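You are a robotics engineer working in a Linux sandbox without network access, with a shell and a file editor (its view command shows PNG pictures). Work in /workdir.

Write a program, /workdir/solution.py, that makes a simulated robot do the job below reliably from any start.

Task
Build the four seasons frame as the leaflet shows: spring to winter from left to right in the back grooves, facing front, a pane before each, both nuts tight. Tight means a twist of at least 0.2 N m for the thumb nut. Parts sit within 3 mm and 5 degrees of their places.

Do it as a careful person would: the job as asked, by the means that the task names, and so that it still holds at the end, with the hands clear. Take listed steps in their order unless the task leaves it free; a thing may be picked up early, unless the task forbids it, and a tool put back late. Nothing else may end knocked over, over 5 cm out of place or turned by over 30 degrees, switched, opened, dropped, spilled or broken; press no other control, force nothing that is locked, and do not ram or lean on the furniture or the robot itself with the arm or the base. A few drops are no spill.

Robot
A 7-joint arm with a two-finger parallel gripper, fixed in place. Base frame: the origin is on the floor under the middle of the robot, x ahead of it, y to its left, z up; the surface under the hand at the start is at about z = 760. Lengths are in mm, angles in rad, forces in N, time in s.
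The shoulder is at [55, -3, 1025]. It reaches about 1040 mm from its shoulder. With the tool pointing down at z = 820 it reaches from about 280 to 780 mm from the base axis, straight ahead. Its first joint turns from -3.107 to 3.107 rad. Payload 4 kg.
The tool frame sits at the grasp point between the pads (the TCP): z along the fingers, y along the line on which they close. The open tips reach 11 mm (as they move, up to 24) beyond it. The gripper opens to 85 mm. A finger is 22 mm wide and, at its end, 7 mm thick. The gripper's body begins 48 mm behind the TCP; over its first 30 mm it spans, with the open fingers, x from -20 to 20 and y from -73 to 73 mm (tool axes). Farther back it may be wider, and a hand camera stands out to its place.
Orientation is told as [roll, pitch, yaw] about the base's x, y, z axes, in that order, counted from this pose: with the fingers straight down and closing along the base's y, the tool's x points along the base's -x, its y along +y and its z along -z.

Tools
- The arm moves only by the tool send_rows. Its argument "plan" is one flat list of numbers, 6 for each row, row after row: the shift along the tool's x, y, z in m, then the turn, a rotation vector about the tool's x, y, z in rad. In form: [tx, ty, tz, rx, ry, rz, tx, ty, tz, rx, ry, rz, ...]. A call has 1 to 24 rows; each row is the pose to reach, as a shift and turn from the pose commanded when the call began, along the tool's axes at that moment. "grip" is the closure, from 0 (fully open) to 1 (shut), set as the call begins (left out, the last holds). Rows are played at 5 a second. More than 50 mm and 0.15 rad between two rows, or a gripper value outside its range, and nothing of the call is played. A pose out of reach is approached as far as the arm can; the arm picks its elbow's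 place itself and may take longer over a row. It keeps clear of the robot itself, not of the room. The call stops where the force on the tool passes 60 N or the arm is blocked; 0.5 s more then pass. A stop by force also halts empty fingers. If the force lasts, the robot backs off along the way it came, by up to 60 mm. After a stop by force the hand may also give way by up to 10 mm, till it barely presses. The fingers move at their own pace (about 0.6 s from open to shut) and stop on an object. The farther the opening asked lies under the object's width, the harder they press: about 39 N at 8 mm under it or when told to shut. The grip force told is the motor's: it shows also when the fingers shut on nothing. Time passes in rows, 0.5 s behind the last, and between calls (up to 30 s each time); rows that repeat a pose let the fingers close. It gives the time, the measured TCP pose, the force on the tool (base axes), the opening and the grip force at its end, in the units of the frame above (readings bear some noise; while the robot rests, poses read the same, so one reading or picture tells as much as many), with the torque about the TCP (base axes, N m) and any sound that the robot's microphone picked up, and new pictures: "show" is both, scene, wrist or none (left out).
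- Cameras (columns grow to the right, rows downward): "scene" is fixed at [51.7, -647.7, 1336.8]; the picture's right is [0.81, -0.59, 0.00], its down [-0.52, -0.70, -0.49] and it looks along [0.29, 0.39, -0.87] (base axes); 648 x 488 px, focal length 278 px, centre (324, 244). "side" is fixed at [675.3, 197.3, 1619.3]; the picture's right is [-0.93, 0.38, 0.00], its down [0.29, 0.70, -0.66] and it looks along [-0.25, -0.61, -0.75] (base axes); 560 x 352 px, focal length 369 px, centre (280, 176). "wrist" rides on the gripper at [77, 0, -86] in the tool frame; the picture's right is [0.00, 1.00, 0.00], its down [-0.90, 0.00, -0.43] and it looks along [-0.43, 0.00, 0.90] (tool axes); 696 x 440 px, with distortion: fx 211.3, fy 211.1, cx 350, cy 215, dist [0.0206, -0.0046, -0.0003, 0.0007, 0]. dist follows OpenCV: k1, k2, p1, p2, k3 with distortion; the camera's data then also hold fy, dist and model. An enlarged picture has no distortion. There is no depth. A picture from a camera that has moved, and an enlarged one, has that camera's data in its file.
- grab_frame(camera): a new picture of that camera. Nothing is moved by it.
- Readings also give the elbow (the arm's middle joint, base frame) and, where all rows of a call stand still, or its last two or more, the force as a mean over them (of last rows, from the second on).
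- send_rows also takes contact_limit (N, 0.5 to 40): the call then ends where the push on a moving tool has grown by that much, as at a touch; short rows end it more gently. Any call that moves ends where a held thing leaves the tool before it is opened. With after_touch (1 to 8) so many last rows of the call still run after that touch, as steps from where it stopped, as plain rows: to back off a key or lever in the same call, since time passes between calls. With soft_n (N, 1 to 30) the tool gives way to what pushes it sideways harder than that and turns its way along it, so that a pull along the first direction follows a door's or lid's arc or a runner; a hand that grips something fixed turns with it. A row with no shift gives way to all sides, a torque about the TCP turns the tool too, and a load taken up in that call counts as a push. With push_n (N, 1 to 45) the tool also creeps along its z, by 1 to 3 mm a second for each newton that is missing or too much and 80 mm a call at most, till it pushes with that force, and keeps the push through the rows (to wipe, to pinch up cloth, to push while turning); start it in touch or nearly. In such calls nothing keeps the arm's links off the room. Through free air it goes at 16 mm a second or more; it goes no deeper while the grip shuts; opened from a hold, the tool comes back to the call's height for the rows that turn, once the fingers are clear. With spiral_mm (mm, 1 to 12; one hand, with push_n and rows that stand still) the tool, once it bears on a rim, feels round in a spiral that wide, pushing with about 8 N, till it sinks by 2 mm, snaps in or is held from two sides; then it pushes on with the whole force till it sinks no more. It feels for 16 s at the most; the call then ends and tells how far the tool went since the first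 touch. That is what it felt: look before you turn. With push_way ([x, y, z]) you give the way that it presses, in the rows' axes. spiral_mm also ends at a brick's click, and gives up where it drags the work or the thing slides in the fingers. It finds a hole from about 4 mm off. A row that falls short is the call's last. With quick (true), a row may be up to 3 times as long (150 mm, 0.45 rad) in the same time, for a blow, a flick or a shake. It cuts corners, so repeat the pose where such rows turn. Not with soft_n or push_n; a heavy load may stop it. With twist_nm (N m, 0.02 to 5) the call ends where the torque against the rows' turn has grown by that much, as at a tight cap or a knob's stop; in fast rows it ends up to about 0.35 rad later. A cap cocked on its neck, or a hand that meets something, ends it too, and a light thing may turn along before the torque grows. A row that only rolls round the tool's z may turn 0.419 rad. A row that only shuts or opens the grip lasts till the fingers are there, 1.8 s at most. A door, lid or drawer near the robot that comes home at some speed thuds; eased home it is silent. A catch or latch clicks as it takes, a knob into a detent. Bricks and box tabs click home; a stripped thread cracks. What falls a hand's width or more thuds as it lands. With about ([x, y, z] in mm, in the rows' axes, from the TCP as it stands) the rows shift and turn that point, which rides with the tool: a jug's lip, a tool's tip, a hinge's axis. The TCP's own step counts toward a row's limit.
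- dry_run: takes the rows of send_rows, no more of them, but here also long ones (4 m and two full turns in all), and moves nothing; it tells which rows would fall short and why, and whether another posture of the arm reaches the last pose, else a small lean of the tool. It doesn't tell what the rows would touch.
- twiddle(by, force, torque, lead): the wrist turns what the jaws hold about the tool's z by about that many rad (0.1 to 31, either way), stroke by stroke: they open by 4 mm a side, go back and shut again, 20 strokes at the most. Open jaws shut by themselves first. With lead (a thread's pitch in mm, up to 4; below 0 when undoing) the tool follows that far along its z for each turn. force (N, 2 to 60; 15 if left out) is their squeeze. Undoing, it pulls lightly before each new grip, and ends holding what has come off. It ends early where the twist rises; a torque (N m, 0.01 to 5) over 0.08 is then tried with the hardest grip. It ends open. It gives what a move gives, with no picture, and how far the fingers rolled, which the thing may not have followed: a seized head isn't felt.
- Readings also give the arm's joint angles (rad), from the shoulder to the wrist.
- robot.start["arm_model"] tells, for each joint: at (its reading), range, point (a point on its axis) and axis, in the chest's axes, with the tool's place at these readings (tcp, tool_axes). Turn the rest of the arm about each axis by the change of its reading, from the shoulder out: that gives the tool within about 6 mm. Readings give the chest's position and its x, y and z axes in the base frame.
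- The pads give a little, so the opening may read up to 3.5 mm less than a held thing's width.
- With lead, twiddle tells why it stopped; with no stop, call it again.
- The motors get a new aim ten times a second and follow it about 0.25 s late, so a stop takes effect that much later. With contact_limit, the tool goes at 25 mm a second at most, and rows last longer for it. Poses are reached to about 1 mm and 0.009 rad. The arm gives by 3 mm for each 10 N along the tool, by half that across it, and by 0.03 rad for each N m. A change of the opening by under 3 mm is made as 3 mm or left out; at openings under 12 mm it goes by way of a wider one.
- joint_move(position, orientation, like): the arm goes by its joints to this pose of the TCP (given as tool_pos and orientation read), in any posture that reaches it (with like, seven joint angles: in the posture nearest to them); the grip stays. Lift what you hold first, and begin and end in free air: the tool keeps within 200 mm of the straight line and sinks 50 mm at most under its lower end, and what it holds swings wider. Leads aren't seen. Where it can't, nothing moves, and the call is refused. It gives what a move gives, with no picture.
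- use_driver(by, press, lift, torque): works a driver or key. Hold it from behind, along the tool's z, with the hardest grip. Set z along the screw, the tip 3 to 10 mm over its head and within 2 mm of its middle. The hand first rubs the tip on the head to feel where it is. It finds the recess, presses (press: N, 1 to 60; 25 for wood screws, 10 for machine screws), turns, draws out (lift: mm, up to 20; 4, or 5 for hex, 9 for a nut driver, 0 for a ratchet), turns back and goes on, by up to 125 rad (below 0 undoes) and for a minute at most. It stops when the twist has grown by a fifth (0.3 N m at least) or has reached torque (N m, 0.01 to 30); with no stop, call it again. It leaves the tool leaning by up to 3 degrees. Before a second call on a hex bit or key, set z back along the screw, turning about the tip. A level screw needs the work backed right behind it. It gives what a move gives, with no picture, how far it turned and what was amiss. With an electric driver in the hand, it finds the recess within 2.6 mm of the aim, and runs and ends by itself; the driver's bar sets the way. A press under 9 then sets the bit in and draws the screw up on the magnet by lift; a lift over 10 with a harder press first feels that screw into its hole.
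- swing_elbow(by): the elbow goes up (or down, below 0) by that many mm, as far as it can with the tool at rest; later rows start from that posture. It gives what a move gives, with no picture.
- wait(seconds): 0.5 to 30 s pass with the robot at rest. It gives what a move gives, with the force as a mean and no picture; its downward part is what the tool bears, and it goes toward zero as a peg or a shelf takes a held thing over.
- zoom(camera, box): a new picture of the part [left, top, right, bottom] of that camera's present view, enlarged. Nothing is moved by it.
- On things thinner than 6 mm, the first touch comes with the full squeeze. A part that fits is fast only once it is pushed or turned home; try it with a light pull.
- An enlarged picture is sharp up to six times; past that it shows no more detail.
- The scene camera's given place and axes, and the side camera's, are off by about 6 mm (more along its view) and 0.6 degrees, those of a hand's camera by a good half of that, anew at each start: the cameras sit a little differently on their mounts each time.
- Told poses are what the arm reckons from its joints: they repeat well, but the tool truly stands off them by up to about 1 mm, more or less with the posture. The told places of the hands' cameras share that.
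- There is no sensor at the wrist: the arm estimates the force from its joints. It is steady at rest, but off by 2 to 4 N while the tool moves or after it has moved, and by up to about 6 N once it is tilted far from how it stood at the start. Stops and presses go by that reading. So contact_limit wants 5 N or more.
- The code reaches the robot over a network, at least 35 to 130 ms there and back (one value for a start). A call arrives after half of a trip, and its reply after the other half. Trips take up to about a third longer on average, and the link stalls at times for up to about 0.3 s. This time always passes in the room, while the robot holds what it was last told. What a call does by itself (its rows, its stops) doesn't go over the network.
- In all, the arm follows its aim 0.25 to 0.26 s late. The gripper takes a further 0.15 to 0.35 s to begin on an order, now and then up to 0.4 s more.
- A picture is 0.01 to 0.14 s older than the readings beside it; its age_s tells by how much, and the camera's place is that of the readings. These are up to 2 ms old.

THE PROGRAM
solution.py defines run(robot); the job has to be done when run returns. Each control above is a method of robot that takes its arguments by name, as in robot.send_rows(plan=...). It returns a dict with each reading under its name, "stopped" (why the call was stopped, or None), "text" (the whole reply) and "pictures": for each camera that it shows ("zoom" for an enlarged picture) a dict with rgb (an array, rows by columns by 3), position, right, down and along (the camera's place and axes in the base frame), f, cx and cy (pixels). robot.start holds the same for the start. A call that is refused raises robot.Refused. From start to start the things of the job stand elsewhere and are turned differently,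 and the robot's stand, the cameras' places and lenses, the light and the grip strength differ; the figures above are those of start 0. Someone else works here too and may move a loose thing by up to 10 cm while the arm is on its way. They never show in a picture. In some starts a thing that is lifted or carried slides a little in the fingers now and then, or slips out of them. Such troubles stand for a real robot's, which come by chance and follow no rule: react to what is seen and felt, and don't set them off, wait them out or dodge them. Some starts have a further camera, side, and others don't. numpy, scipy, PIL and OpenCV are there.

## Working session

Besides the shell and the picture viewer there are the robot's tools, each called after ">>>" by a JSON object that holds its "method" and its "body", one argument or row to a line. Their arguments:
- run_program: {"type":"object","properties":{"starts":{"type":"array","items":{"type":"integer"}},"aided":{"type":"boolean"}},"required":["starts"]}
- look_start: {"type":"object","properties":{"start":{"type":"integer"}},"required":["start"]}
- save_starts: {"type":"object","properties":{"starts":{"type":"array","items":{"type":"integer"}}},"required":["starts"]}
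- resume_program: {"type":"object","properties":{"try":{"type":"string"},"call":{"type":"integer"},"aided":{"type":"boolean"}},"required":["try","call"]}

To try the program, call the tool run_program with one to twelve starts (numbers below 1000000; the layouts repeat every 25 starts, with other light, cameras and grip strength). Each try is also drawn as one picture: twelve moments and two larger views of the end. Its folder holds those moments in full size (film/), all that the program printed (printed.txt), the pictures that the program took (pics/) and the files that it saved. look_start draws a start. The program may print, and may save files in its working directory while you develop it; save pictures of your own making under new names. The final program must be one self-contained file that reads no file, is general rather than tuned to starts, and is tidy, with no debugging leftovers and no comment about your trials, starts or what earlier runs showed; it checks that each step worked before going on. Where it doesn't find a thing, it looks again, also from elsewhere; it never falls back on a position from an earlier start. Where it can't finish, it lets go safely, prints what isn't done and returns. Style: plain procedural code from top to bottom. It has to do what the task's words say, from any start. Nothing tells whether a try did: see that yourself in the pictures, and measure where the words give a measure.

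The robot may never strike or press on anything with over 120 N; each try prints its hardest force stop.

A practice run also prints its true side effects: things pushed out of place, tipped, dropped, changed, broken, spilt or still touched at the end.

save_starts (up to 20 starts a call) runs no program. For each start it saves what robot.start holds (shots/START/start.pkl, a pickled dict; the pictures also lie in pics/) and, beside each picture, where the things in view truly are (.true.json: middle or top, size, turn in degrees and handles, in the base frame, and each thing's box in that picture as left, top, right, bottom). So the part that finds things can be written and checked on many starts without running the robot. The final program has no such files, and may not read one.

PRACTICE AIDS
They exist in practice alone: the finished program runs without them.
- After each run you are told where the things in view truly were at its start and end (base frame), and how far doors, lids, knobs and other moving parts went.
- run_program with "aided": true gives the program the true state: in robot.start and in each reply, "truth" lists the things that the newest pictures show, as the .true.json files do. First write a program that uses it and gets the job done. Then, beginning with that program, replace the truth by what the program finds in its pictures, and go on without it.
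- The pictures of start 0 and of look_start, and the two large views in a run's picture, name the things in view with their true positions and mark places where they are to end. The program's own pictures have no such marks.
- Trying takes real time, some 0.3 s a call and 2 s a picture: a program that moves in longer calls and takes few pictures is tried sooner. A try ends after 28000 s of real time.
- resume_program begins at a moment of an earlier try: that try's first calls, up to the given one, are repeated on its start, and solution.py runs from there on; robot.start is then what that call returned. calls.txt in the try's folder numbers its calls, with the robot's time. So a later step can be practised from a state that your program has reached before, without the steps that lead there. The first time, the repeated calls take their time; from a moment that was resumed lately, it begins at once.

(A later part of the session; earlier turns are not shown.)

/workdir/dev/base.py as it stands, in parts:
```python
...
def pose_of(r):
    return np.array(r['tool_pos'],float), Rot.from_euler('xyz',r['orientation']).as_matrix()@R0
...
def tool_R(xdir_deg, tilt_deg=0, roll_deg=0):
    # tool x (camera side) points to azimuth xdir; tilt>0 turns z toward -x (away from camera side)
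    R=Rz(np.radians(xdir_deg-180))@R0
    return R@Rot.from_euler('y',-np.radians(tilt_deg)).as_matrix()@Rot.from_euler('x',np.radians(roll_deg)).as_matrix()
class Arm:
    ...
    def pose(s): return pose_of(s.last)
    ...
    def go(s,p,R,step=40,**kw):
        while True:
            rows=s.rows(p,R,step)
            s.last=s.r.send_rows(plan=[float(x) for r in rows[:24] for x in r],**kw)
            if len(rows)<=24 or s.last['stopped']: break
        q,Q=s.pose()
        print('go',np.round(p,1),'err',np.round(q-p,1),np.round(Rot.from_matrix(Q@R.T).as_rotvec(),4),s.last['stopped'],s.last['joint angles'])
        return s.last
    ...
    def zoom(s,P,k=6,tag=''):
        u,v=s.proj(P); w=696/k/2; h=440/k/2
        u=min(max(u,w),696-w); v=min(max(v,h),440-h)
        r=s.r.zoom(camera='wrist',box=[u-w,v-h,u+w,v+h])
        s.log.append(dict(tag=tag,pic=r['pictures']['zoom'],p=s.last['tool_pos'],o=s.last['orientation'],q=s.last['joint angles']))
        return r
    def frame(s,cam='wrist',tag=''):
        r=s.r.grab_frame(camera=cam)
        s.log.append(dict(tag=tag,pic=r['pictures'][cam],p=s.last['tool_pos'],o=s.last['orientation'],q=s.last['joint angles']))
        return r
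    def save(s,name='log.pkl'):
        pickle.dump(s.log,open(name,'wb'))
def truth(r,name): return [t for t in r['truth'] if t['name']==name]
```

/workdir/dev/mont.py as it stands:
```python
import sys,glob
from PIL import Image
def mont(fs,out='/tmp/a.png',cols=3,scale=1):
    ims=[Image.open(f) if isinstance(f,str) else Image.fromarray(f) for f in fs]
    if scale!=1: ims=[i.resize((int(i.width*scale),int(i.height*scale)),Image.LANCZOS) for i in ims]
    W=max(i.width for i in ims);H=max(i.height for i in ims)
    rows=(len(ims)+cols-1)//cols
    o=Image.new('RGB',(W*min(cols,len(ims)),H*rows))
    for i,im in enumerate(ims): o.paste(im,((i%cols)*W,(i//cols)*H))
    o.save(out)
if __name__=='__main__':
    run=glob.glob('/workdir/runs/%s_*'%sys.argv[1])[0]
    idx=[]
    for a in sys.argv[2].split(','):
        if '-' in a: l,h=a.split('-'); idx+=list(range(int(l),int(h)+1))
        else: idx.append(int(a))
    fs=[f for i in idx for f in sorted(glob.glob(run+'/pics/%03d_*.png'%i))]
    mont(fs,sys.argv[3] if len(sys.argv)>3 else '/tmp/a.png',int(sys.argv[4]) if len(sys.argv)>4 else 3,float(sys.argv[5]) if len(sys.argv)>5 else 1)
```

View /tmp/a.png

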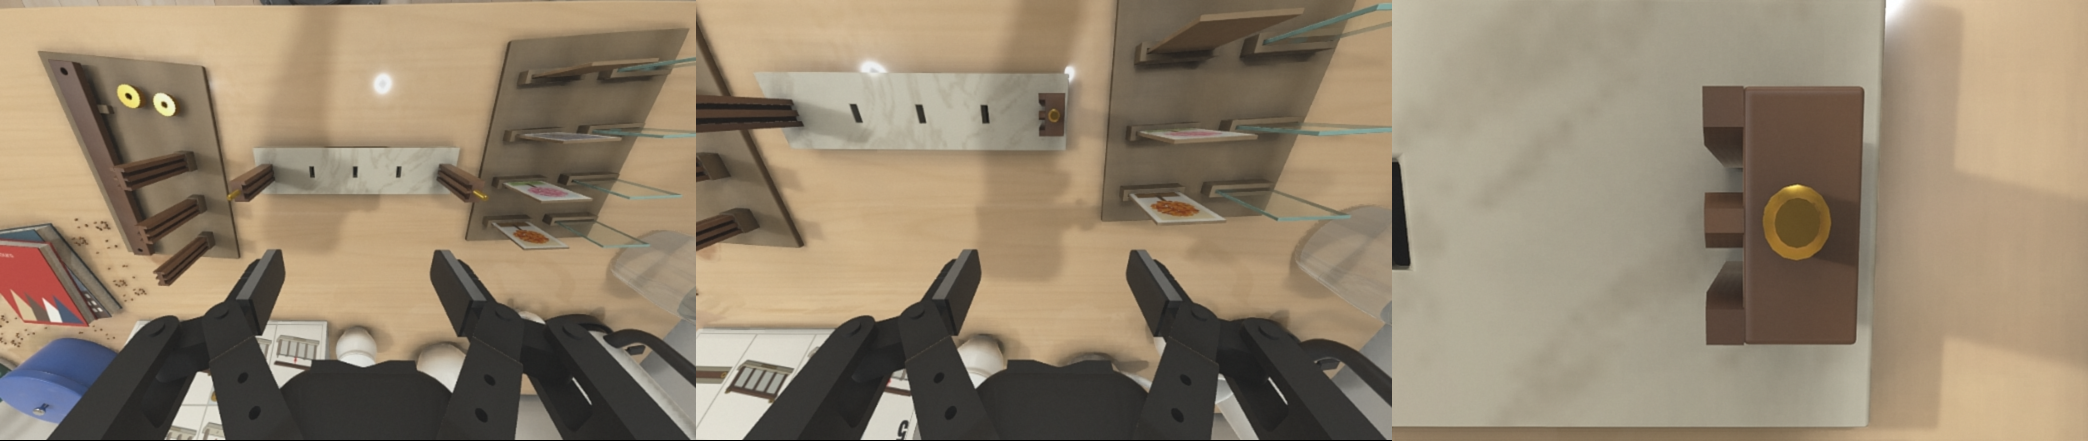

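View /tmp/b.png

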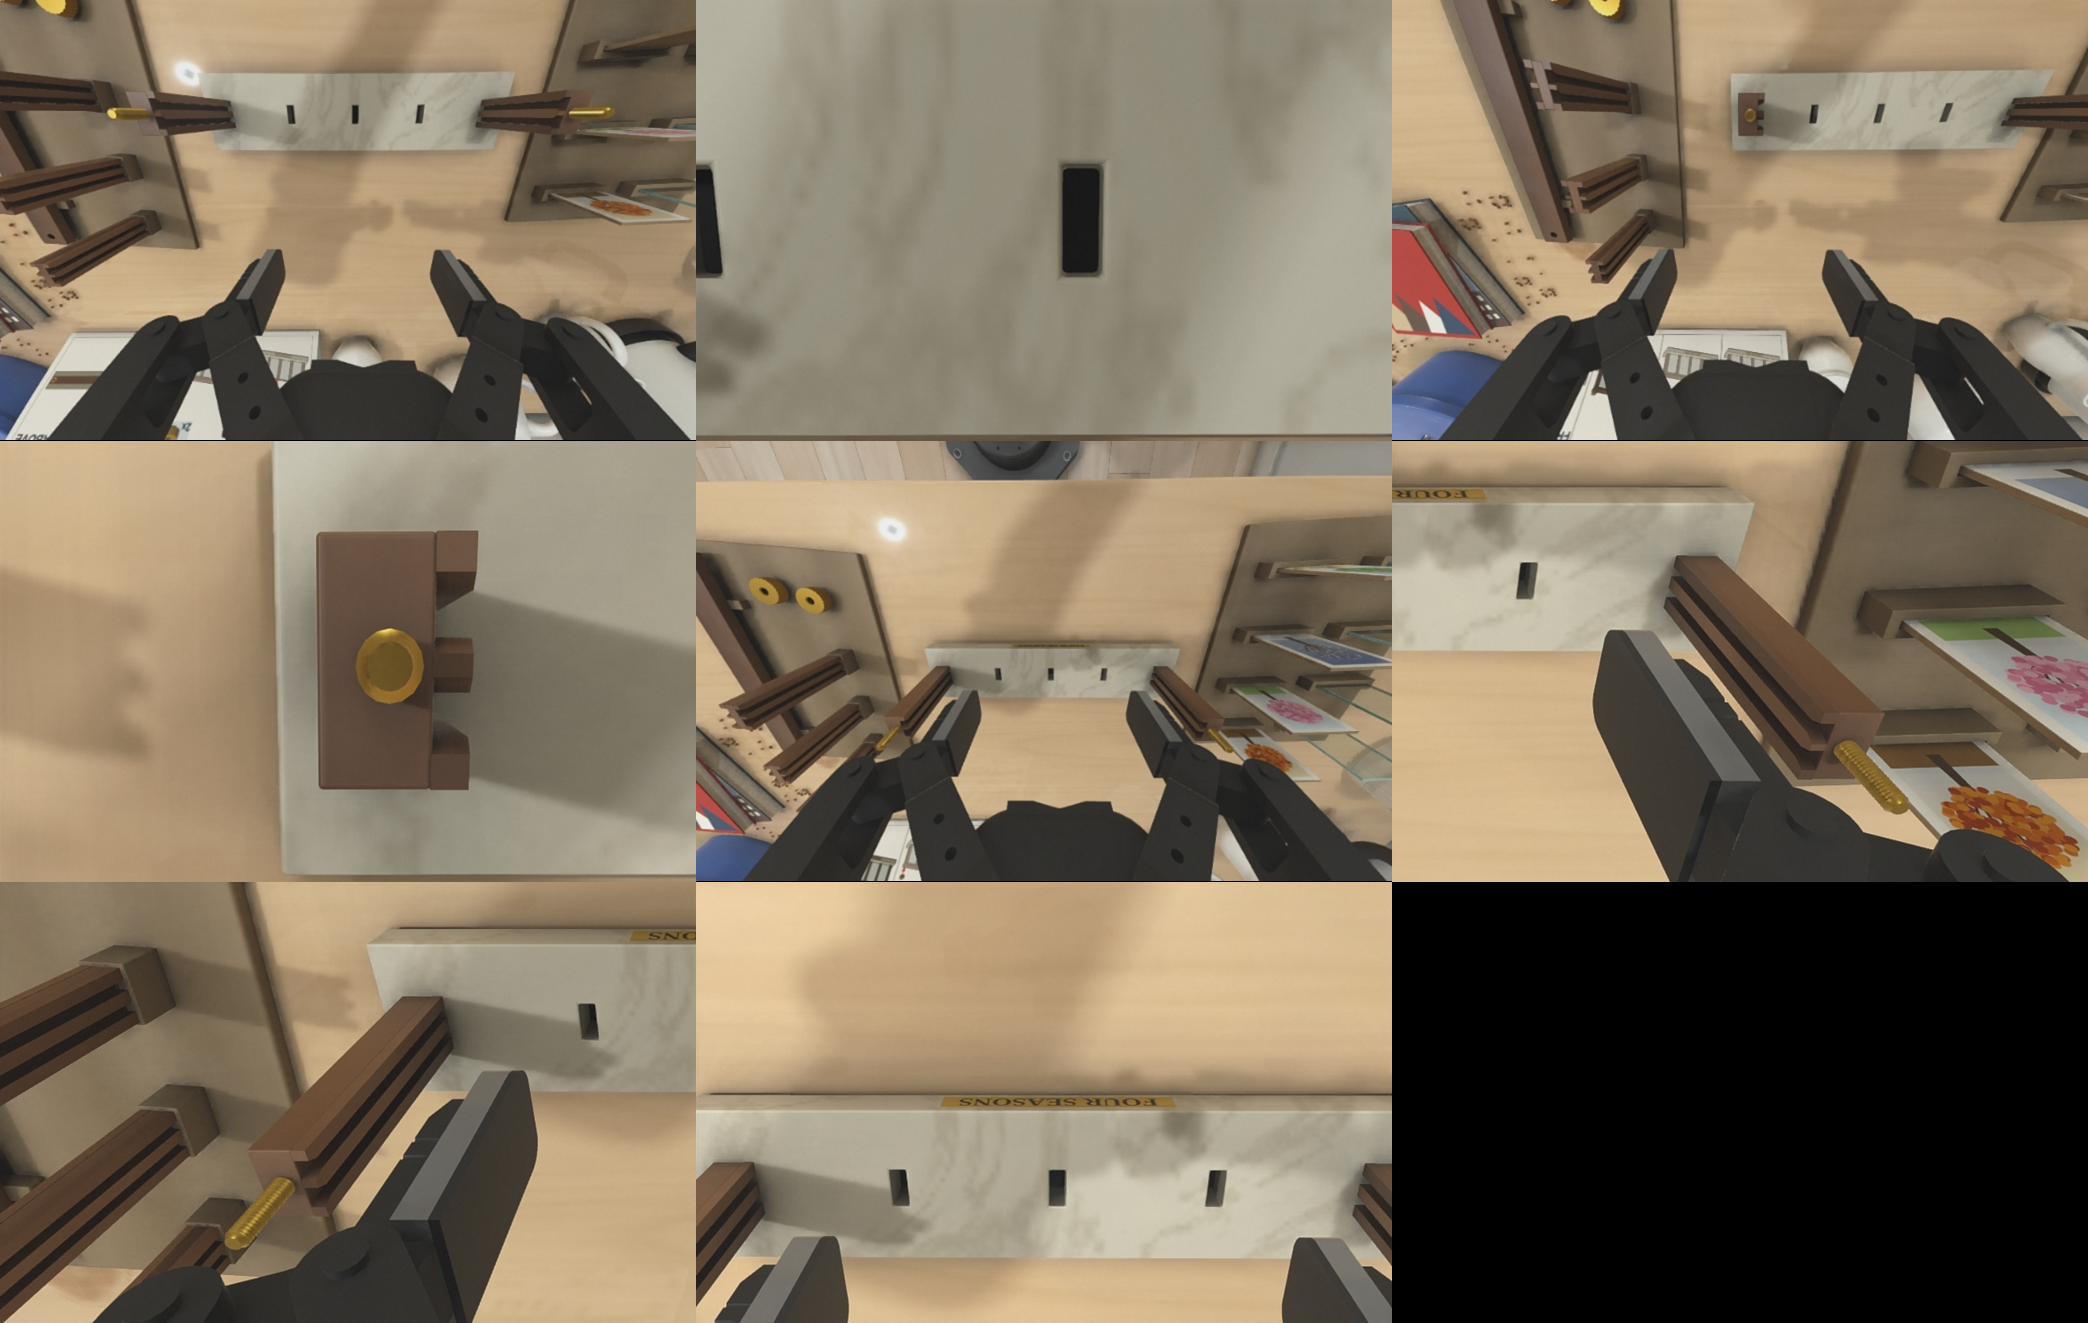

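```bash
cd /workdir; python3 dev/mont.py 005 21-26 /tmp/a.png; cat runs/005_start2/pics/005_zoom.json; cat runs/005_start2/calls.txt | tail -8
```

```text
{"position": [561.5, -203.7, 1011.3], "right": [0.7063, 0.7079, 0.0022], "down": [0.6385, -0.6384, 0.4298], "along": [0.3056, -0.3023, -0.9029], "f": 1271.7, "cx": 359.7, "cy": 815.3, "age_s": 0.027}17 12.6 s send_rows
18 12.6 s grab_frame
19 12.7 s zoom
20 14.6 s send_rows
21 14.7 s grab_frame
22 14.7 s zoom
23 14.8 s zoom
24 14.9 s zoom
```

View /tmp/a.png

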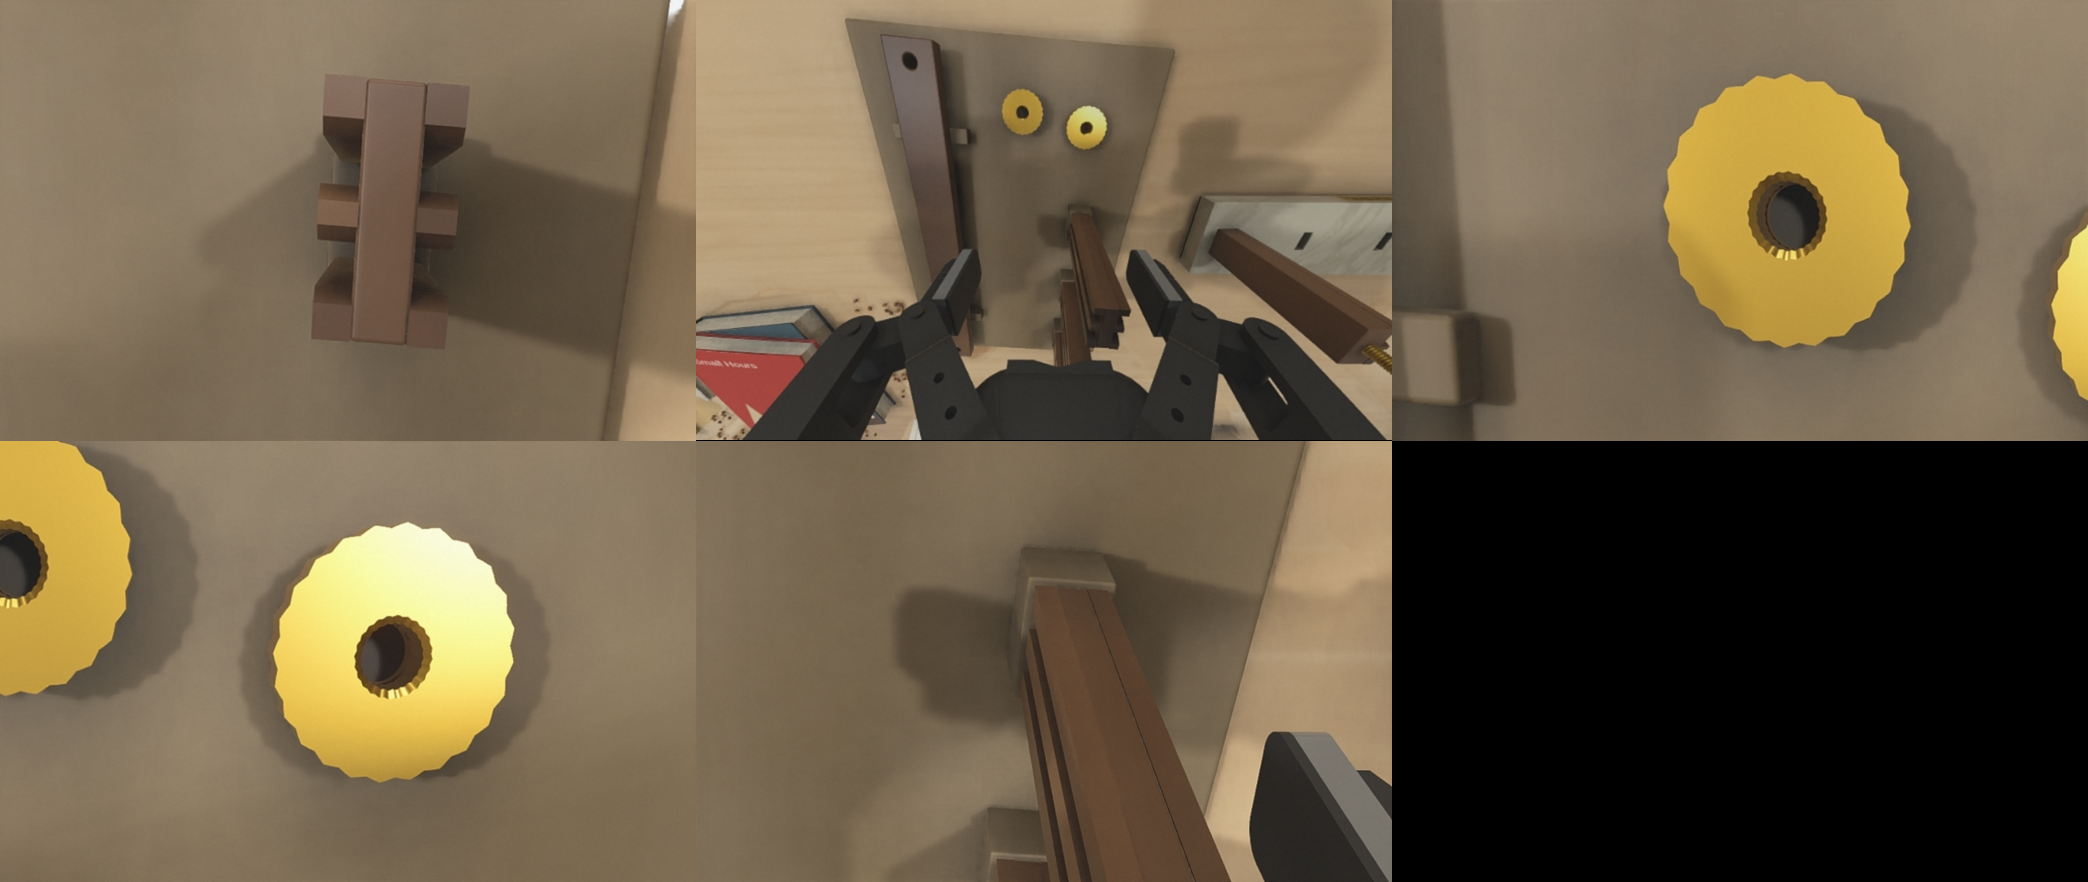

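```bash
cd /workdir; python3 - <<'E'
import pickle,numpy as np,sys
sys.path.insert(0,'dev')
from base import *
for s in range(0,40,4):
    st=pickle.load(open(f'shots/{s}/start.pkl','rb')); p,R=pose_of(st); c=st['pictures']['wrist']
    print(s,np.round(R.T@(c['position']-p),1),np.round(R.T@c['along'],3),c['f'],c['fy'],c['cx'],c['cy'],c['dist'],c['rgb'].shape,st['pictures']['scene']['f'],st['pictures']['scene']['rgb'].shape,st['pictures']['side']['position'],st['arm_model']['point'][0])
E
cat > dev/e2.py <<'E'
def run(robot):
    a=Arm(robot); T=robot.start
    B=np.array([470,-293,0.]); ex=np.array([-.7071,-.7071,0]); ey=np.array([.7071,-.7071,0]); ez=np.array([0,0,1.])
    def L(x,y,z): return B+x*ex+y*ey+z*ez
    R=tool_R(225,0)
    a.go(L(0,0,950),R,grip=0.5)
    # accuracy: repeated holds and small steps
    def rep(tag):
        p,Q=a.pose(); print(tag,np.round(R.T@(p-L(0,0,950)),1),np.round(1000*Rot.from_matrix(R.T@Q).as_rotvec(),0),a.last['ft_force'],a.last['width'])
    for i in range(2):
        a.last=robot.send_rows(plan=[0]*6); rep('hold')
    for d in [.3,.3,.3,.3,.3,-.3,-.3,-.3,-.3,-.3]:
        a.last=robot.send_rows(plan=[d/1000,0,0,0,0,0]); rep('x%+.1f'%d)
    for d in [.3,.3,.3,.3,-.3,-.3,-.3,-.3]:
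        a.last=robot.send_rows(plan=[0,d/1000,0,0,0,0]); rep('y%+.1f'%d)
    for d in [5,5,5,5,5,5,-10,-10,-10]:
        a.last=robot.send_rows(plan=[0,0,d/1000,0,0,0]); rep('z%+.1f'%d)
    for i in range(4): a.go(L(0,0,950),R)
    P=np.array([286,-457,872.]); Rp=tool_R(-139,0)
    a.go(P+[0,0,80],Rp,grip=0.45); a.frame()
    a.go(P+[0,0,4],Rp); a.go(P+[0,0,4],Rp); a.frame()
    a.last=robot.send_rows(plan=[0]*6,grip=1); print(a.last['text']); a.frame()
    a.go(P+[0,0,50],Rp,step=10); print(a.last['text']); a.frame(); a.zoom(P+[0,0,-30],3)
    a.go(P+[0,0,140],Rp); a.go(L(0,0,1012),R); a.go(L(0,0,890),R);a.go(L(0,0,890),R)
    r=a.frame(); print(truth(r,'frame post')); a.zoom(L(0,0,790),6); a.zoom(L(0,0,850),4)
    a.frame('scene')
    a.last=robot.send_rows(plan=[x for k in range(1,16) for x in (0,0,.002*k,0,0,0)],contact_limit=6); print(a.last['text'])
    a.zoom(L(0,0,790),6)
    a.last=robot.send_rows(plan=[0]*6*5,push_n=12,spiral_mm=3); print(a.last['text'])
    r=a.zoom(L(0,0,790),6); print(truth(r,'frame post'))
    a.last=robot.send_rows(plan=[0]*6,grip=.5); 
    a.go(L(0,0,950),R); r=a.frame();print(truth(r,'frame post'))
    a.save()
E
cat dev/base.py dev/e2.py > solution.py
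```

```text
0 [ 74.9  -1.4 -86.6] [-0.43   0.002  0.903] 211.3 211.1 350.0 215.0 [ 0.0206 -0.0046 -0.0003  0.0007  0.    ] (440, 696, 3) 277.6 (488, 648, 3) [ 675.3  197.3 1619.3] [60.0, 0.0, -128.4]
4 [ 74.8  -1.1 -86.4] [-0.429 -0.001  0.903] 211.3 211.1 350.0 215.0 [ 0.0206 -0.0046 -0.0003  0.0007  0.    ] (440, 696, 3) 217.2 (488, 648, 3) [ 354.   197.7 1635. ] [60.0, 0.0, -128.4]
8 [ 74.6  -1.2 -86.4] [-0.431  0.001  0.902] 211.3 211.1 350.0 215.0 [ 0.0206 -0.0046 -0.0003  0.0007  0.    ] (440, 696, 3) 308.9 (488, 648, 3) [ 555.7  254.2 1616.1] [60.0, 0.0, -128.4]
12 [ 74.8  -1.3 -86.5] [-0.43   0.     0.903] 211.3 211.1 350.0 215.0 [ 0.0206 -0.0046 -0.0003  0.0007  0.    ] (440, 696, 3) 229.1 (488, 648, 3) [-230.7 -949.  1540.3] [60.0, 0.0, -128.4]
16 [ 74.5  -0.9 -86.6] [-0.431 -0.001  0.902] 211.3 211.1 350.0 215.0 [ 0.0206 -0.0046 -0.0003  0.0007  0.    ] (440, 696, 3) 238.3 (488, 648, 3) [-285.  -713.9 2004.8] [60.0, 0.0, -128.4]
20 [ 74.5  -1.4 -86.5] [-0.43   0.001  0.903] 211.3 211.1 350.0 215.0 [ 0.0206 -0.0046 -0.0003  0.0007  0.    ] (440, 696, 3) 324.7 (488, 648, 3) [ 482.   384.7 1537.8] [60.0, 0.0, -128.4]
24 [ 74.4  -1.3 -86.7] [-0.429 -0.001  0.903] 211.3 211.1 350.0 215.0 [ 0.0206 -0.0046 -0.0003  0.0007  0.    ] (440, 696, 3) 217.2 (488, 648, 3) [ 537.9  302.4 1562. ] [60.0, 0.0, -128.4]
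28 [ 74.7  -1.3 -86.5] [-0.433  0.001  0.902] 211.3 211.1 350.0 215.0 [ 0.0206 -0.0046 -0.0003  0.0007  0.    ] (440, 696, 3) 260.8 (488, 648, 3) [-216.2 -427.1 1659.1] [60.0, 0.0, -128.4]
32 [ 74.3  -1.6 -86.8] [-0.43   0.     0.903] 211.3 211.1 350.0 215.0 [ 0.0206 -0.0046 -0.0003  0.0007  0.    ] (440, 696, 3) 250.8 (488, 648, 3) [-170.6 -376.6 1708. ] [60.0, 0.0, -128.4]
36 [ 74.5  -1.3 -86.8] [-0.43  -0.001  0.903] 211.3 211.1 350.0 215.0 [ 0.0206 -0.0046 -0.0003  0.0007  0.    ] (440, 696, 3) 284.3 (488, 648, 3) [ 823.4   70.5 1689.7] [60.0, 0.0, -128.4]
```

>>> {"method": "run_program", "body": {
  "starts": [2],
  "aided": true
}}

```text
start 2: the program ran to its end; ended at 62 s after 59 calls; force stops 0; side effects: none; picture: runs/006_start2/film.png
truly, at the start (base frame, mm): frame post middle [286.0, -457.0, 821.0], turned -139.0 degrees; frame post middle [330.0, -509.0, 821.0], turned -139.0 degrees; frame post middle [374.0, -561.0, 821.0], turned -139.0 degrees; spring picture middle [653.0, -133.0, 811.0], turned -132.0 degrees; clear pane middle [620.0, 27.0, 811.0], turned -132.0 degrees; summer picture middle [555.0, -45.0, 811.0], turned -132.0 degrees; clear pane middle [669.0, -18.0, 811.0], turned -132.0 degrees; autumn picture middle [702.0, -178.0, 811.0], turned -132.0 degrees; clear pane middle [718.0, -62.0, 811.0], turned -132.0 degrees; winter picture middle [604.0, -89.0, 811.0], turned -132.0 degrees; clear pane middle [766.0, -107.0, 811.0], turned -132.0 degrees; top rail middle [222.0, -552.0, 781.0], turned -49.0 degrees; thumb nut middle [235.0, -406.0, 774.0], turned -17.0 degrees; thumb nut middle [199.0, -429.0, 774.0], turned -139.0 degrees; frame post board middle [263.0, -516.0, 772.0], turned -139.0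 degrees; frame base middle [470.0, -293.0, 824.0], turned -135.0 degrees
truly, at the end (base frame, mm): frame post middle [468.0, -297.0, 831.0], turned -136.0 degrees; frame post middle [330.0, -509.0, 821.0], turned -139.0 degrees; frame post middle [374.0, -561.0, 821.0], turned -139.0 degrees; spring picture middle [653.0, -133.0, 811.0], turned -132.0 degrees; clear pane middle [620.0, 27.0, 811.0], turned -132.0 degrees; summer picture middle [555.0, -45.0, 811.0], turned -132.0 degrees; clear pane middle [669.0, -18.0, 811.0], turned -132.0 degrees; autumn picture middle [702.0, -178.0, 811.0], turned -132.0 degrees; clear pane middle [718.0, -62.0, 811.0], turned -132.0 degrees; winter picture middle [604.0, -89.0, 811.0], turned -132.0 degrees; clear pane middle [766.0, -107.0, 811.0], turned -132.0 degrees; top rail middle [222.0, -552.0, 781.0], turned -49.0 degrees; thumb nut middle [235.0, -406.0, 774.0], turned -17.0 degrees; thumb nut middle [199.0, -429.0, 774.0], turned -139.0 degrees; frame base middle [470.0, -293.0, 824.0], turned -135.0 degrees; picture board middle [662.0, -76.0, 772.0], turned -132.0 degrees
', 'centre': [469.0, -294.0, 835.0], 'size': [14.0, 24.0, 102.0], 'yaw': -135.0, 'tilt': 1, 'foot_top_z': [784.0, 886.0]}, {'name': 'frame post', 'centre': [330.0, -509.0, 821.0], 'size': [14.0, 24.0, 102.0], 'yaw': -139.0, 'tilt': 0, 'foot_top_z': [770.0, 872.0]}, {'name': 'frame post', 'centre': [374.0, -561.0, 821.0], 'size': [14.0, 24.0, 102.0], 'yaw': -139.0, 'tilt': 0, 'foot_top_z': [770.0, 872.0]}]
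time: 42.3
tool_pos: [470.2, -293.7, 886.0]
orientation: [-0.002, 0.002, 0.787]
ft_force: [-1.3, -1.2, 1.1]
wrist_torque: [-0.08, -0.45, 0.05]
width: 24.1
grasp_force: 44.0
joint angles: [-0.749, 0.627, -0.202, 1.538, 0.145, 0.991, -1.85]
elbow: [236.0, -171.0, 1366.9]
joints allow a turn about the tool's z of: [2.094, -5.585]
chest position: [-0.0, -0.1, 1025.0]
chest axes: [[1.0, 0.0, 0.0], [0.0, 1.0, 0.0], [0.0, 0.0, 1.0]]
stopped in row 5: the force on the tool changed by as much as was asked; the commanded pose now lies on the row's line, as far along as the tool got
time: 59.5
tool_pos: [469.1, -296.0, 885.2]
orientation: [0.0, -0.009, 0.768]
ft_force: [0.5, 1.4, 8.0]
mean force: [-1.49, 0.37, 8.25]
wrist_torque: [0.25, -0.28, 0.02]
width: 24.1
grasp_force: 43.7
joint angles: [-0.73, 0.623, -0.152, 1.538, 0.096, 0.986, -1.82]
elbow: [239.0, -167.0, 1367.0]
joints allow a turn about the tool's z of: [2.094, -5.585]
the tool went since the first touch: [-1.0, -2.4, -0.7]
chest position: [-0.1, -0.0, 1025.0]
chest axes: [[1.0, 0.0, 0.0001], [0.0, 1.0, -0.0001], [-0.0001, 0.0001, 1.0]]
[{'name': 'frame post', 'centre': [468.0, -297.0, 831.0], 'size': [14.0, 24.0, 102.0], 'yaw': -136.0, 'tilt': 1, 'foot_top_z': [780.0, 882.0]}, {'name': 'frame post', 'centre': [330.0, -509.0, 821.0], 'size': [14.0, 24.0, 102.0], 'yaw': -139.0, 'tilt': 0, 'foot_top_z': [770.0, 872.0]}, {'name': 'frame post', 'centre': [374.0, -561.0, 821.0], 'size': [14.0, 24.0, 102.0], 'yaw': -139.0, 'tilt': 0, 'foot_top_z': [770.0, 872.0]}]
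go [ 470. -293.  950.] err [-1.5 -1.2 -4.2] [-0.0078  0.0049  0.0176] None [-0.712, 0.55, -0.145, 1.45, 0.093, 1.148, -1.791]
[{'name': 'frame post', 'centre': [468.0, -297.0, 831.0], 'size': [14.0, 24.0, 102.0], 'yaw': -136.0, 'tilt': 0, 'foot_top_z': [780.0, 882.0]}, {'name': 'frame post', 'centre': [330.0, -509.0, 821.0], 'size': [14.0, 24.0, 102.0], 'yaw': -139.0, 'tilt': 0, 'foot_top_z': [770.0, 872.0]}, {'name': 'frame post', 'centre': [374.0, -561.0, 821.0], 'size': [14.0, 24.0, 102.0], 'yaw': -139.0, 'tilt': 0, 'foot_top_z': [770.0, 872.0]}]
```

```bash
cd /workdir; cut -c1-200 runs/006_start2/printed.txt | head -78 | grep -v "^chest\|^elbow\|^joints allow"; ls runs/006_start2/pics | grep png | tr '\n' ' '; python3 dev/mont.py 006 1-200 /tmp/a.png 4 0.72
```

```text
go [ 470. -293.  950.] err [ 0.5  0.3 -0.7] [0.0042 0.0014 0.0016] None [-0.747, 0.555, -0.202, 1.435, 0.113, 1.166, -1.824]
hold [ 0.8 -0.1 -0.1] [ 2. -2.  0.] [-1.8, -0.5, 1.3] 42.8
hold [ 0.8 -0.1 -0.2] [ 2. -2.  0.] [-1.8, -0.4, 1.3] 42.8
x+0.3 [ 0.8 -0.1 -0.1] [ 2. -2.  0.] [-1.8, -0.5, 1.3] 42.8
x+0.3 [ 0.8 -0.1 -0.1] [ 2. -2.  0.] [-1.7, -0.4, 1.3] 42.8
x+0.3 [ 0.8 -0.1 -0.1] [ 2. -2.  0.] [-1.8, -0.5, 1.3] 42.8
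x+0.3 [ 0.8 -0.1 -0.1] [ 2. -2.  0.] [-1.7, -0.5, 1.4] 42.8
x+0.3 [ 2.2 -0.2 -0.2] [ 2. -2.  0.] [-1.8, -1.9, 1.7] 42.8
x-0.3 [ 2.1 -0.2 -0.2] [ 2. -2.  0.] [-1.8, -1.9, 1.7] 42.8
x-0.3 [ 0.6 -0.2 -0.2] [ 2. -2.  0.] [-0.8, -0.3, -0.4] 42.8
x-0.3 [ 0.7 -0.1 -0.1] [ 2. -2.  0.] [-0.8, -0.3, -0.4] 42.8
x-0.3 [ 0.8 -0.2 -0.1] [ 2. -2.  0.] [-0.8, -0.4, -0.3] 42.8
x-0.3 [ 0.8 -0.2 -0.1] [ 2. -2.  0.] [-0.9, -0.4, -0.4] 42.8
y+0.3 [ 0.8 -0.2 -0.1] [ 2. -2.  0.] [-0.8, -0.3, -0.4] 42.8
y+0.3 [ 0.1  0.6 -0.2] [ 2. -2.  0.] [0.1, -0.6, -0.5] 42.8
y+0.3 [ 0.3  0.6 -0.2] [ 2. -2.  0.] [0.1, -0.5, -0.4] 42.8
y+0.3 [ 0.3  0.6 -0.1] [ 2. -2.  0.] [0.1, -0.6, -0.5] 42.8
y-0.3 [ 0.3  0.6 -0.1] [ 2. -2.  0.] [0.1, -0.6, -0.6] 42.8
y-0.3 [ 0.3  0.6 -0.2] [ 2. -2.  0.] [0.1, -0.5, -0.6] 42.8
y-0.3 [ 0.3  0.6 -0.2] [ 2. -2.  0.] [0.0, -0.6, -0.6] 42.8
y-0.3 [ 1.  -0.3 -0.2] [ 2. -2.  0.] [-1.3, -1.2, -0.1] 42.8
z+5.0 [ 0.7 -0.4  5. ] [ 2. -2.  1.] [-1.8, -1.0, 0.7] 42.8
z+5.0 [ 0.8 -0.1  9.7] [ 2. -2. -1.] [-0.9, -1.2, 0.9] 42.8
z+5.0 [ 0.7 -0.6 15. ] [ 2. -2. -1.] [-2.0, -1.4, 1.2] 42.8
z+5.0 [ 0.   0.  19.1] [ 2. -2. -1.] [-1.1, 0.3, 0.1] 42.8
z+5.0 [ 0.3 -0.3 24.4] [ 2. -2.  1.] [-0.8, 0.7, 0.1] 42.8
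z+5.0 [ 0.4 -0.1 30.2] [ 0. -2.  0.] [-1.6, 0.6, 1.0] 42.8
z-10.0 [ 0.6  0.1 19.5] [ 4. -2.  0.] [-1.0, -0.4, 0.3] 42.8
z-10.0 [-0.2 -0.2  9.1] [ 4. -2.  0.] [-0.6, -1.2, 0.1] 42.8
z-10.0 [-0.1 -0.4 -0.4] [ 2. -2.  1.] [-1.0, -0.1, 0.5] 42.8
go [ 470. -293.  950.] err [-0.8 -0.4 -0.9] [-0.     -0.0028 -0.0014] None [-0.757, 0.552, -0.215, 1.445, 0.12, 1.157, -1.831]
go [ 470. -293.  950.] err [0.  0.5 0.4] [-0.0014  0.0057 -0.0014] None [-0.749, 0.555, -0.211, 1.433, 0.124, 1.171, -1.838]
go [ 470. -293.  950.] err [ 0.6 -0.2  0.8] [ 0.     -0.0028  0.0006] None [-0.756, 0.552, -0.213, 1.438, 0.12, 1.162, -1.833]
go [ 470. -293.  950.] err [-0.6 -0.4 -0.2] [ 0.     -0.0028  0.0006] None [-0.756, 0.552, -0.213, 1.443, 0.119, 1.159, -1.831]
go [ 286. -457.  952.] err [1.8 0.2 0.6] [-0.002   0.0023  0.0074] None [-1.196, 0.559, -0.145, 1.41, 0.086, 1.178, -1.379]
go [ 286. -457.  876.] err [-1.7 -0.6  0.2] [-0.002   0.0023 -0.0016] None [-1.204, 0.646, -0.145, 1.529, 0.11, 0.976, -1.401]
go [ 286. -457.  876.] err [0.5 0.4 0. ] [ 0.0081  0.0044 -0.0016] None [-1.203, 0.651, -0.147, 1.52, 0.106, 0.988, -1.401]
time: 33.5
tool_pos: [286.4, -456.6, 875.9]
orientation: [0.009, -0.002, 0.714]
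ft_force: [-1.9, -0.1, 0.1]
mean force: [-1.85, -0.13, 0.2]
wrist_torque: [-0.13, -0.39, 0.03]
width: 24.1
grasp_force: 44.1
joint angles: [-1.203, 0.651, -0.147, 1.52, 0.106, 0.988, -1.401]
go [ 286. -457.  922.] err [-0.6 -0.5 -0.1] [ 0.001  -0.0057 -0.0016] None [-1.208, 0.588, -0.145, 1.466, 0.084, 1.093, -1.381]
time: 35.1
tool_pos: [285.4, -457.5, 921.9]
orientation: [-0.003, -0.005, 0.714]
ft_force: [-0.6, -1.1, -0.4]
wrist_torque: [-0.04, -0.23, 0.15]
width: 24.1
grasp_force: 43.2
joint angles: [-1.208, 0.588, -0.145, 1.466, 0.084, 1.093, -1.381]
go [ 286. -457. 1012.] err [0.4 1.3 0.2] [-0.0041  0.0017 -0.0036] None [-1.204, 0.51, -0.161, 1.297, 0.084, 1.339, -1.382]
go [ 470. -293. 1012.] err [-0.3 -0.2 -0.3] [ 0.0014 -0.0014  0.0016] None [-0.759, 0.504, -0.225, 1.312, 0.11, 1.335, -1.819]
go [ 470. -293.  890.] err [ 0.1  0.4 -0.2] [-0.0035 -0.0007  0.0016] None [-0.75, 0.62, -0.208, 1.536, 0.145, 0.998, -1.852]
go [ 470. -293.  890.] err [0.1 0.3 0.3] [-0.0028 -0.      0.0016] None [-0.75, 0.618, -0.208, 1.536, 0.145, 1.0, -1.852]
[{'name': 'frame post', 'centre': [469.0, -294.0, 835.0], 'size': [14.0, 24.0, 102.0], 'yaw': -135.0, 'tilt': 1, 'foot_top_z': [784.0, 886.0]}, {'name': 'frame post', 'centre': [330.0, -509.0, 821.0],
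time: 42.3
tool_pos: [470.2, -293.7, 886.0]
orientation: [-0.002, 0.002, 0.787]
ft_force: [-1.3, -1.2, 1.1]
wrist_torque: [-0.08, -0.45, 0.05]
width: 24.1
grasp_force: 44.0
joint angles: [-0.749, 0.627, -0.202, 1.538, 0.145, 0.991, -1.85]
000_scene.png 000_side.png 000_wrist.png 041_wrist.png 045_wrist.png 047_wrist.png 049_wrist.png 050_zoom.png 056_wrist.png 057_zoom.png 058_zoom.png 059_scene.png 061_zoom.png 064_zoom.png 067_wrist.png 
```

View /tmp/a.png

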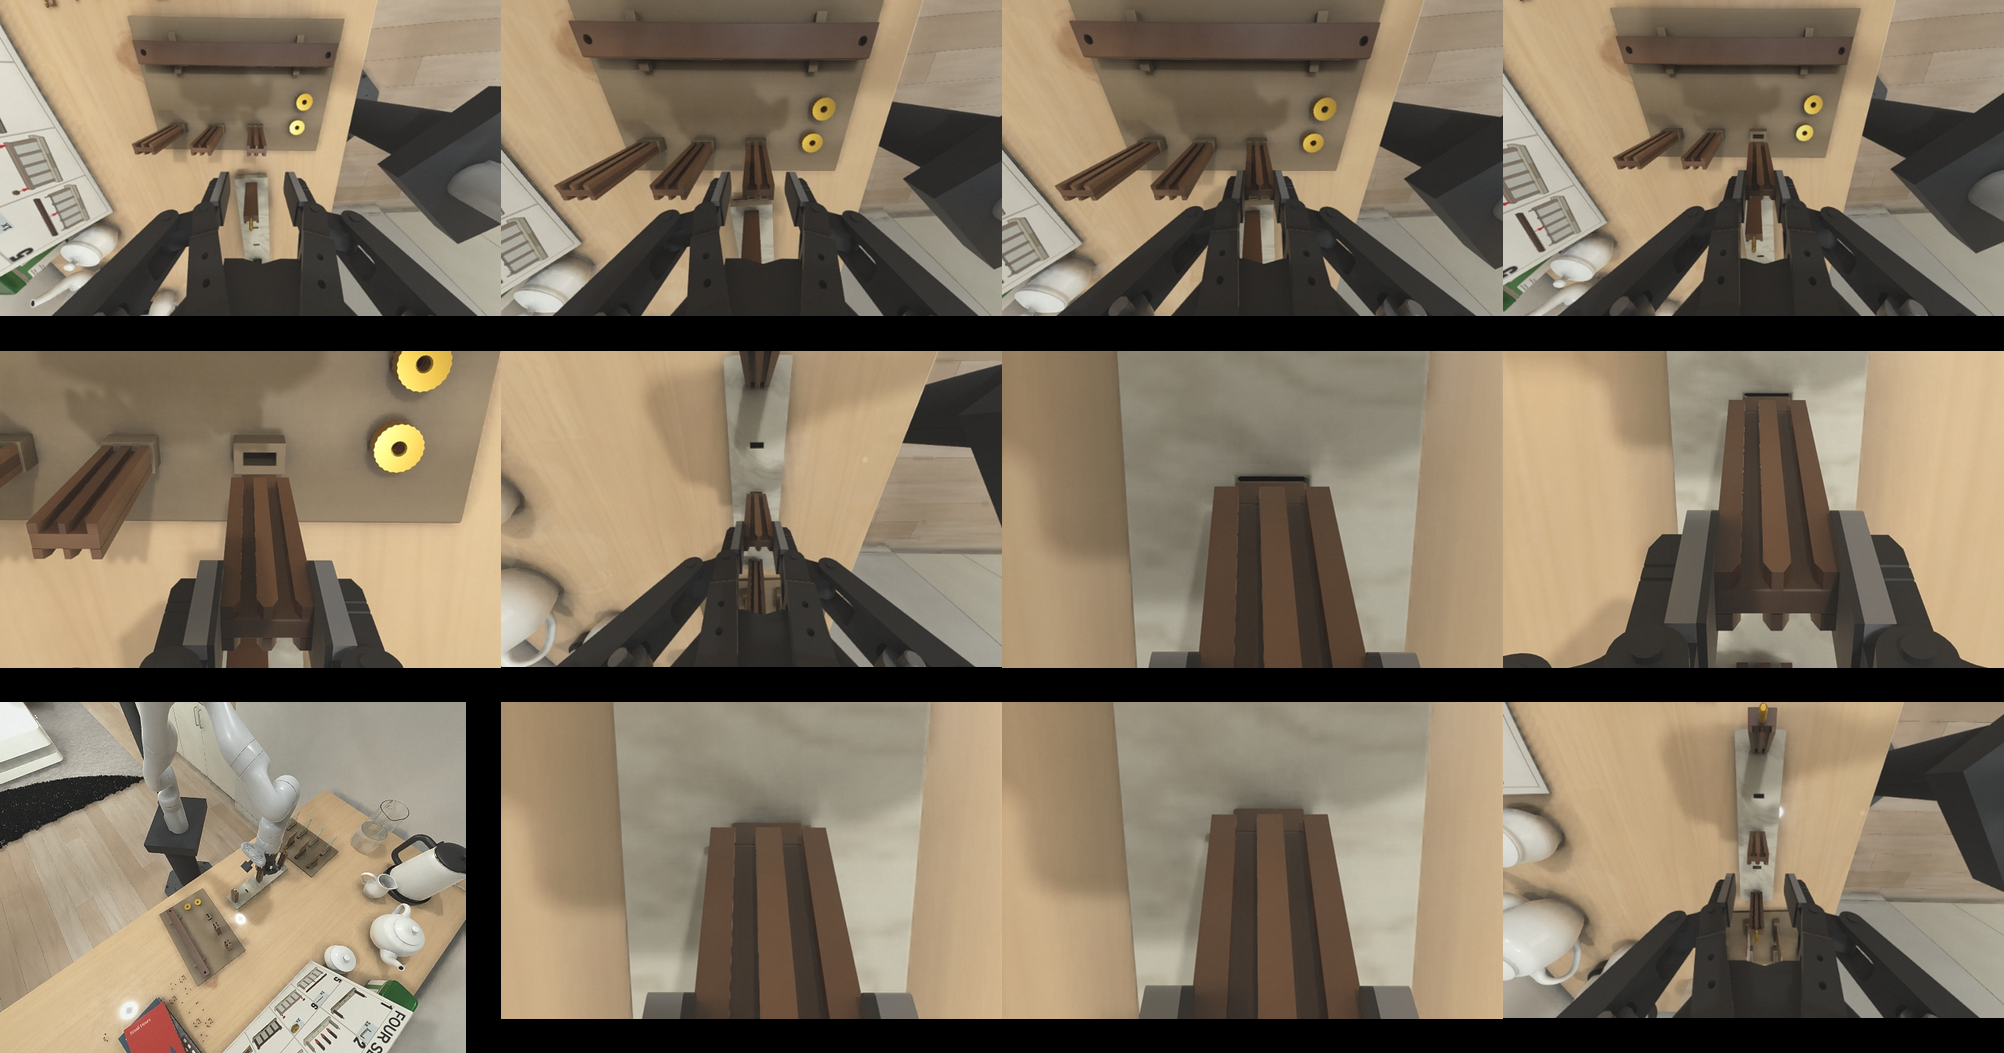

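```bash
cd /workdir
cat > dev/e3.py <<'E'
def run(robot):
    a=Arm(robot); T=robot.start
    B=np.array([470,-293,0.]); ex=np.array([-.7071,-.7071,0]); ey=np.array([.7071,-.7071,0]); ez=np.array([0,0,1.])
    def L(x,y,z): return B+x*ex+y*ey+z*ez
    def camat(c,R): return c-R@np.array([75,0,-86.])
    def go(p,R,**k):
        a.go(p,R,**k); a.last=robot.wait(seconds=.5)
    a.go(L(0,0,1000),tool_R(225),grip=0)
    for az in (160,225,290,355,420):
        R=tool_R(az); go(L(0,0,960),R)
        a.zoom(L(0,0,780),1.5,'cal')
        a.zoom(L(0,0,780),3,'cal')
    R=tool_R(315)
    for x in (-128,128):
        go(camat(L(x,0,1010),R),R); a.zoom(L(x,0,868),6,'end')
        a.zoom(L(x*.5,0,780),6,'mort')
    R=tool_R(225)
    go(L(-100,0,930),R); a.zoom(L(-128,0,870),5,'endside')
    go(L(-64,30,930),tool_R(225,25)); a.zoom(L(-128,0,870),5,'endside')
    R=tool_R(225)
    go(L(0,0,950),R)
    def rep(tag):
        p,Q=a.pose(); print(tag,np.round(R.T@(p-L(0,0,950)),1),np.round(1000*Rot.from_matrix(R.T@Q).as_rotvec(),0),a.last['ft_force'],a.last['joint angles'])
    for d in [.25]*12+[-.25]*8:
        a.last=robot.send_rows(plan=[d/1000,0,0,0,0,0]); rep('x%+.2f'%d)
    for d in (0,.3,.6,.9):
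        try:
            a.last=robot.joint_move(position=list(L(d,0,950)),orientation=[0,0,np.pi/4],like=a.last['joint angles']); rep('jm%.1f'%d)
        except robot.Refused as e: print(e)
    # picture rack
    P=np.array([555,-45,854.]); Rp=tool_R(-132,0)
    go(P+[0,0,110],Rp,grip=0.75); a.zoom(P,1,'pic'); a.zoom(P+[0,0,-40],4,'pic')
    go(P+[0,0,10],Rp);  a.zoom(P+[0,0,-40],2.5,'pic')
    a.last=robot.send_rows(plan=[0]*6,grip=1); print(a.last['width'],a.last['grasp_force'])
    go(P+[0,0,60],Rp,step=10); a.zoom(P+[0,0,20],2.5,'pich')
    go(P+[0,0,130],Rp); go(L(-96,5,990),R); a.zoom(L(-96,5,950),2.5,'pich')
    r=a.frame('scene'); print(truth(r,'summer picture'))
    a.save()
E
cat dev/base.py dev/e3.py > solution.py
```

```text
(no output)
```

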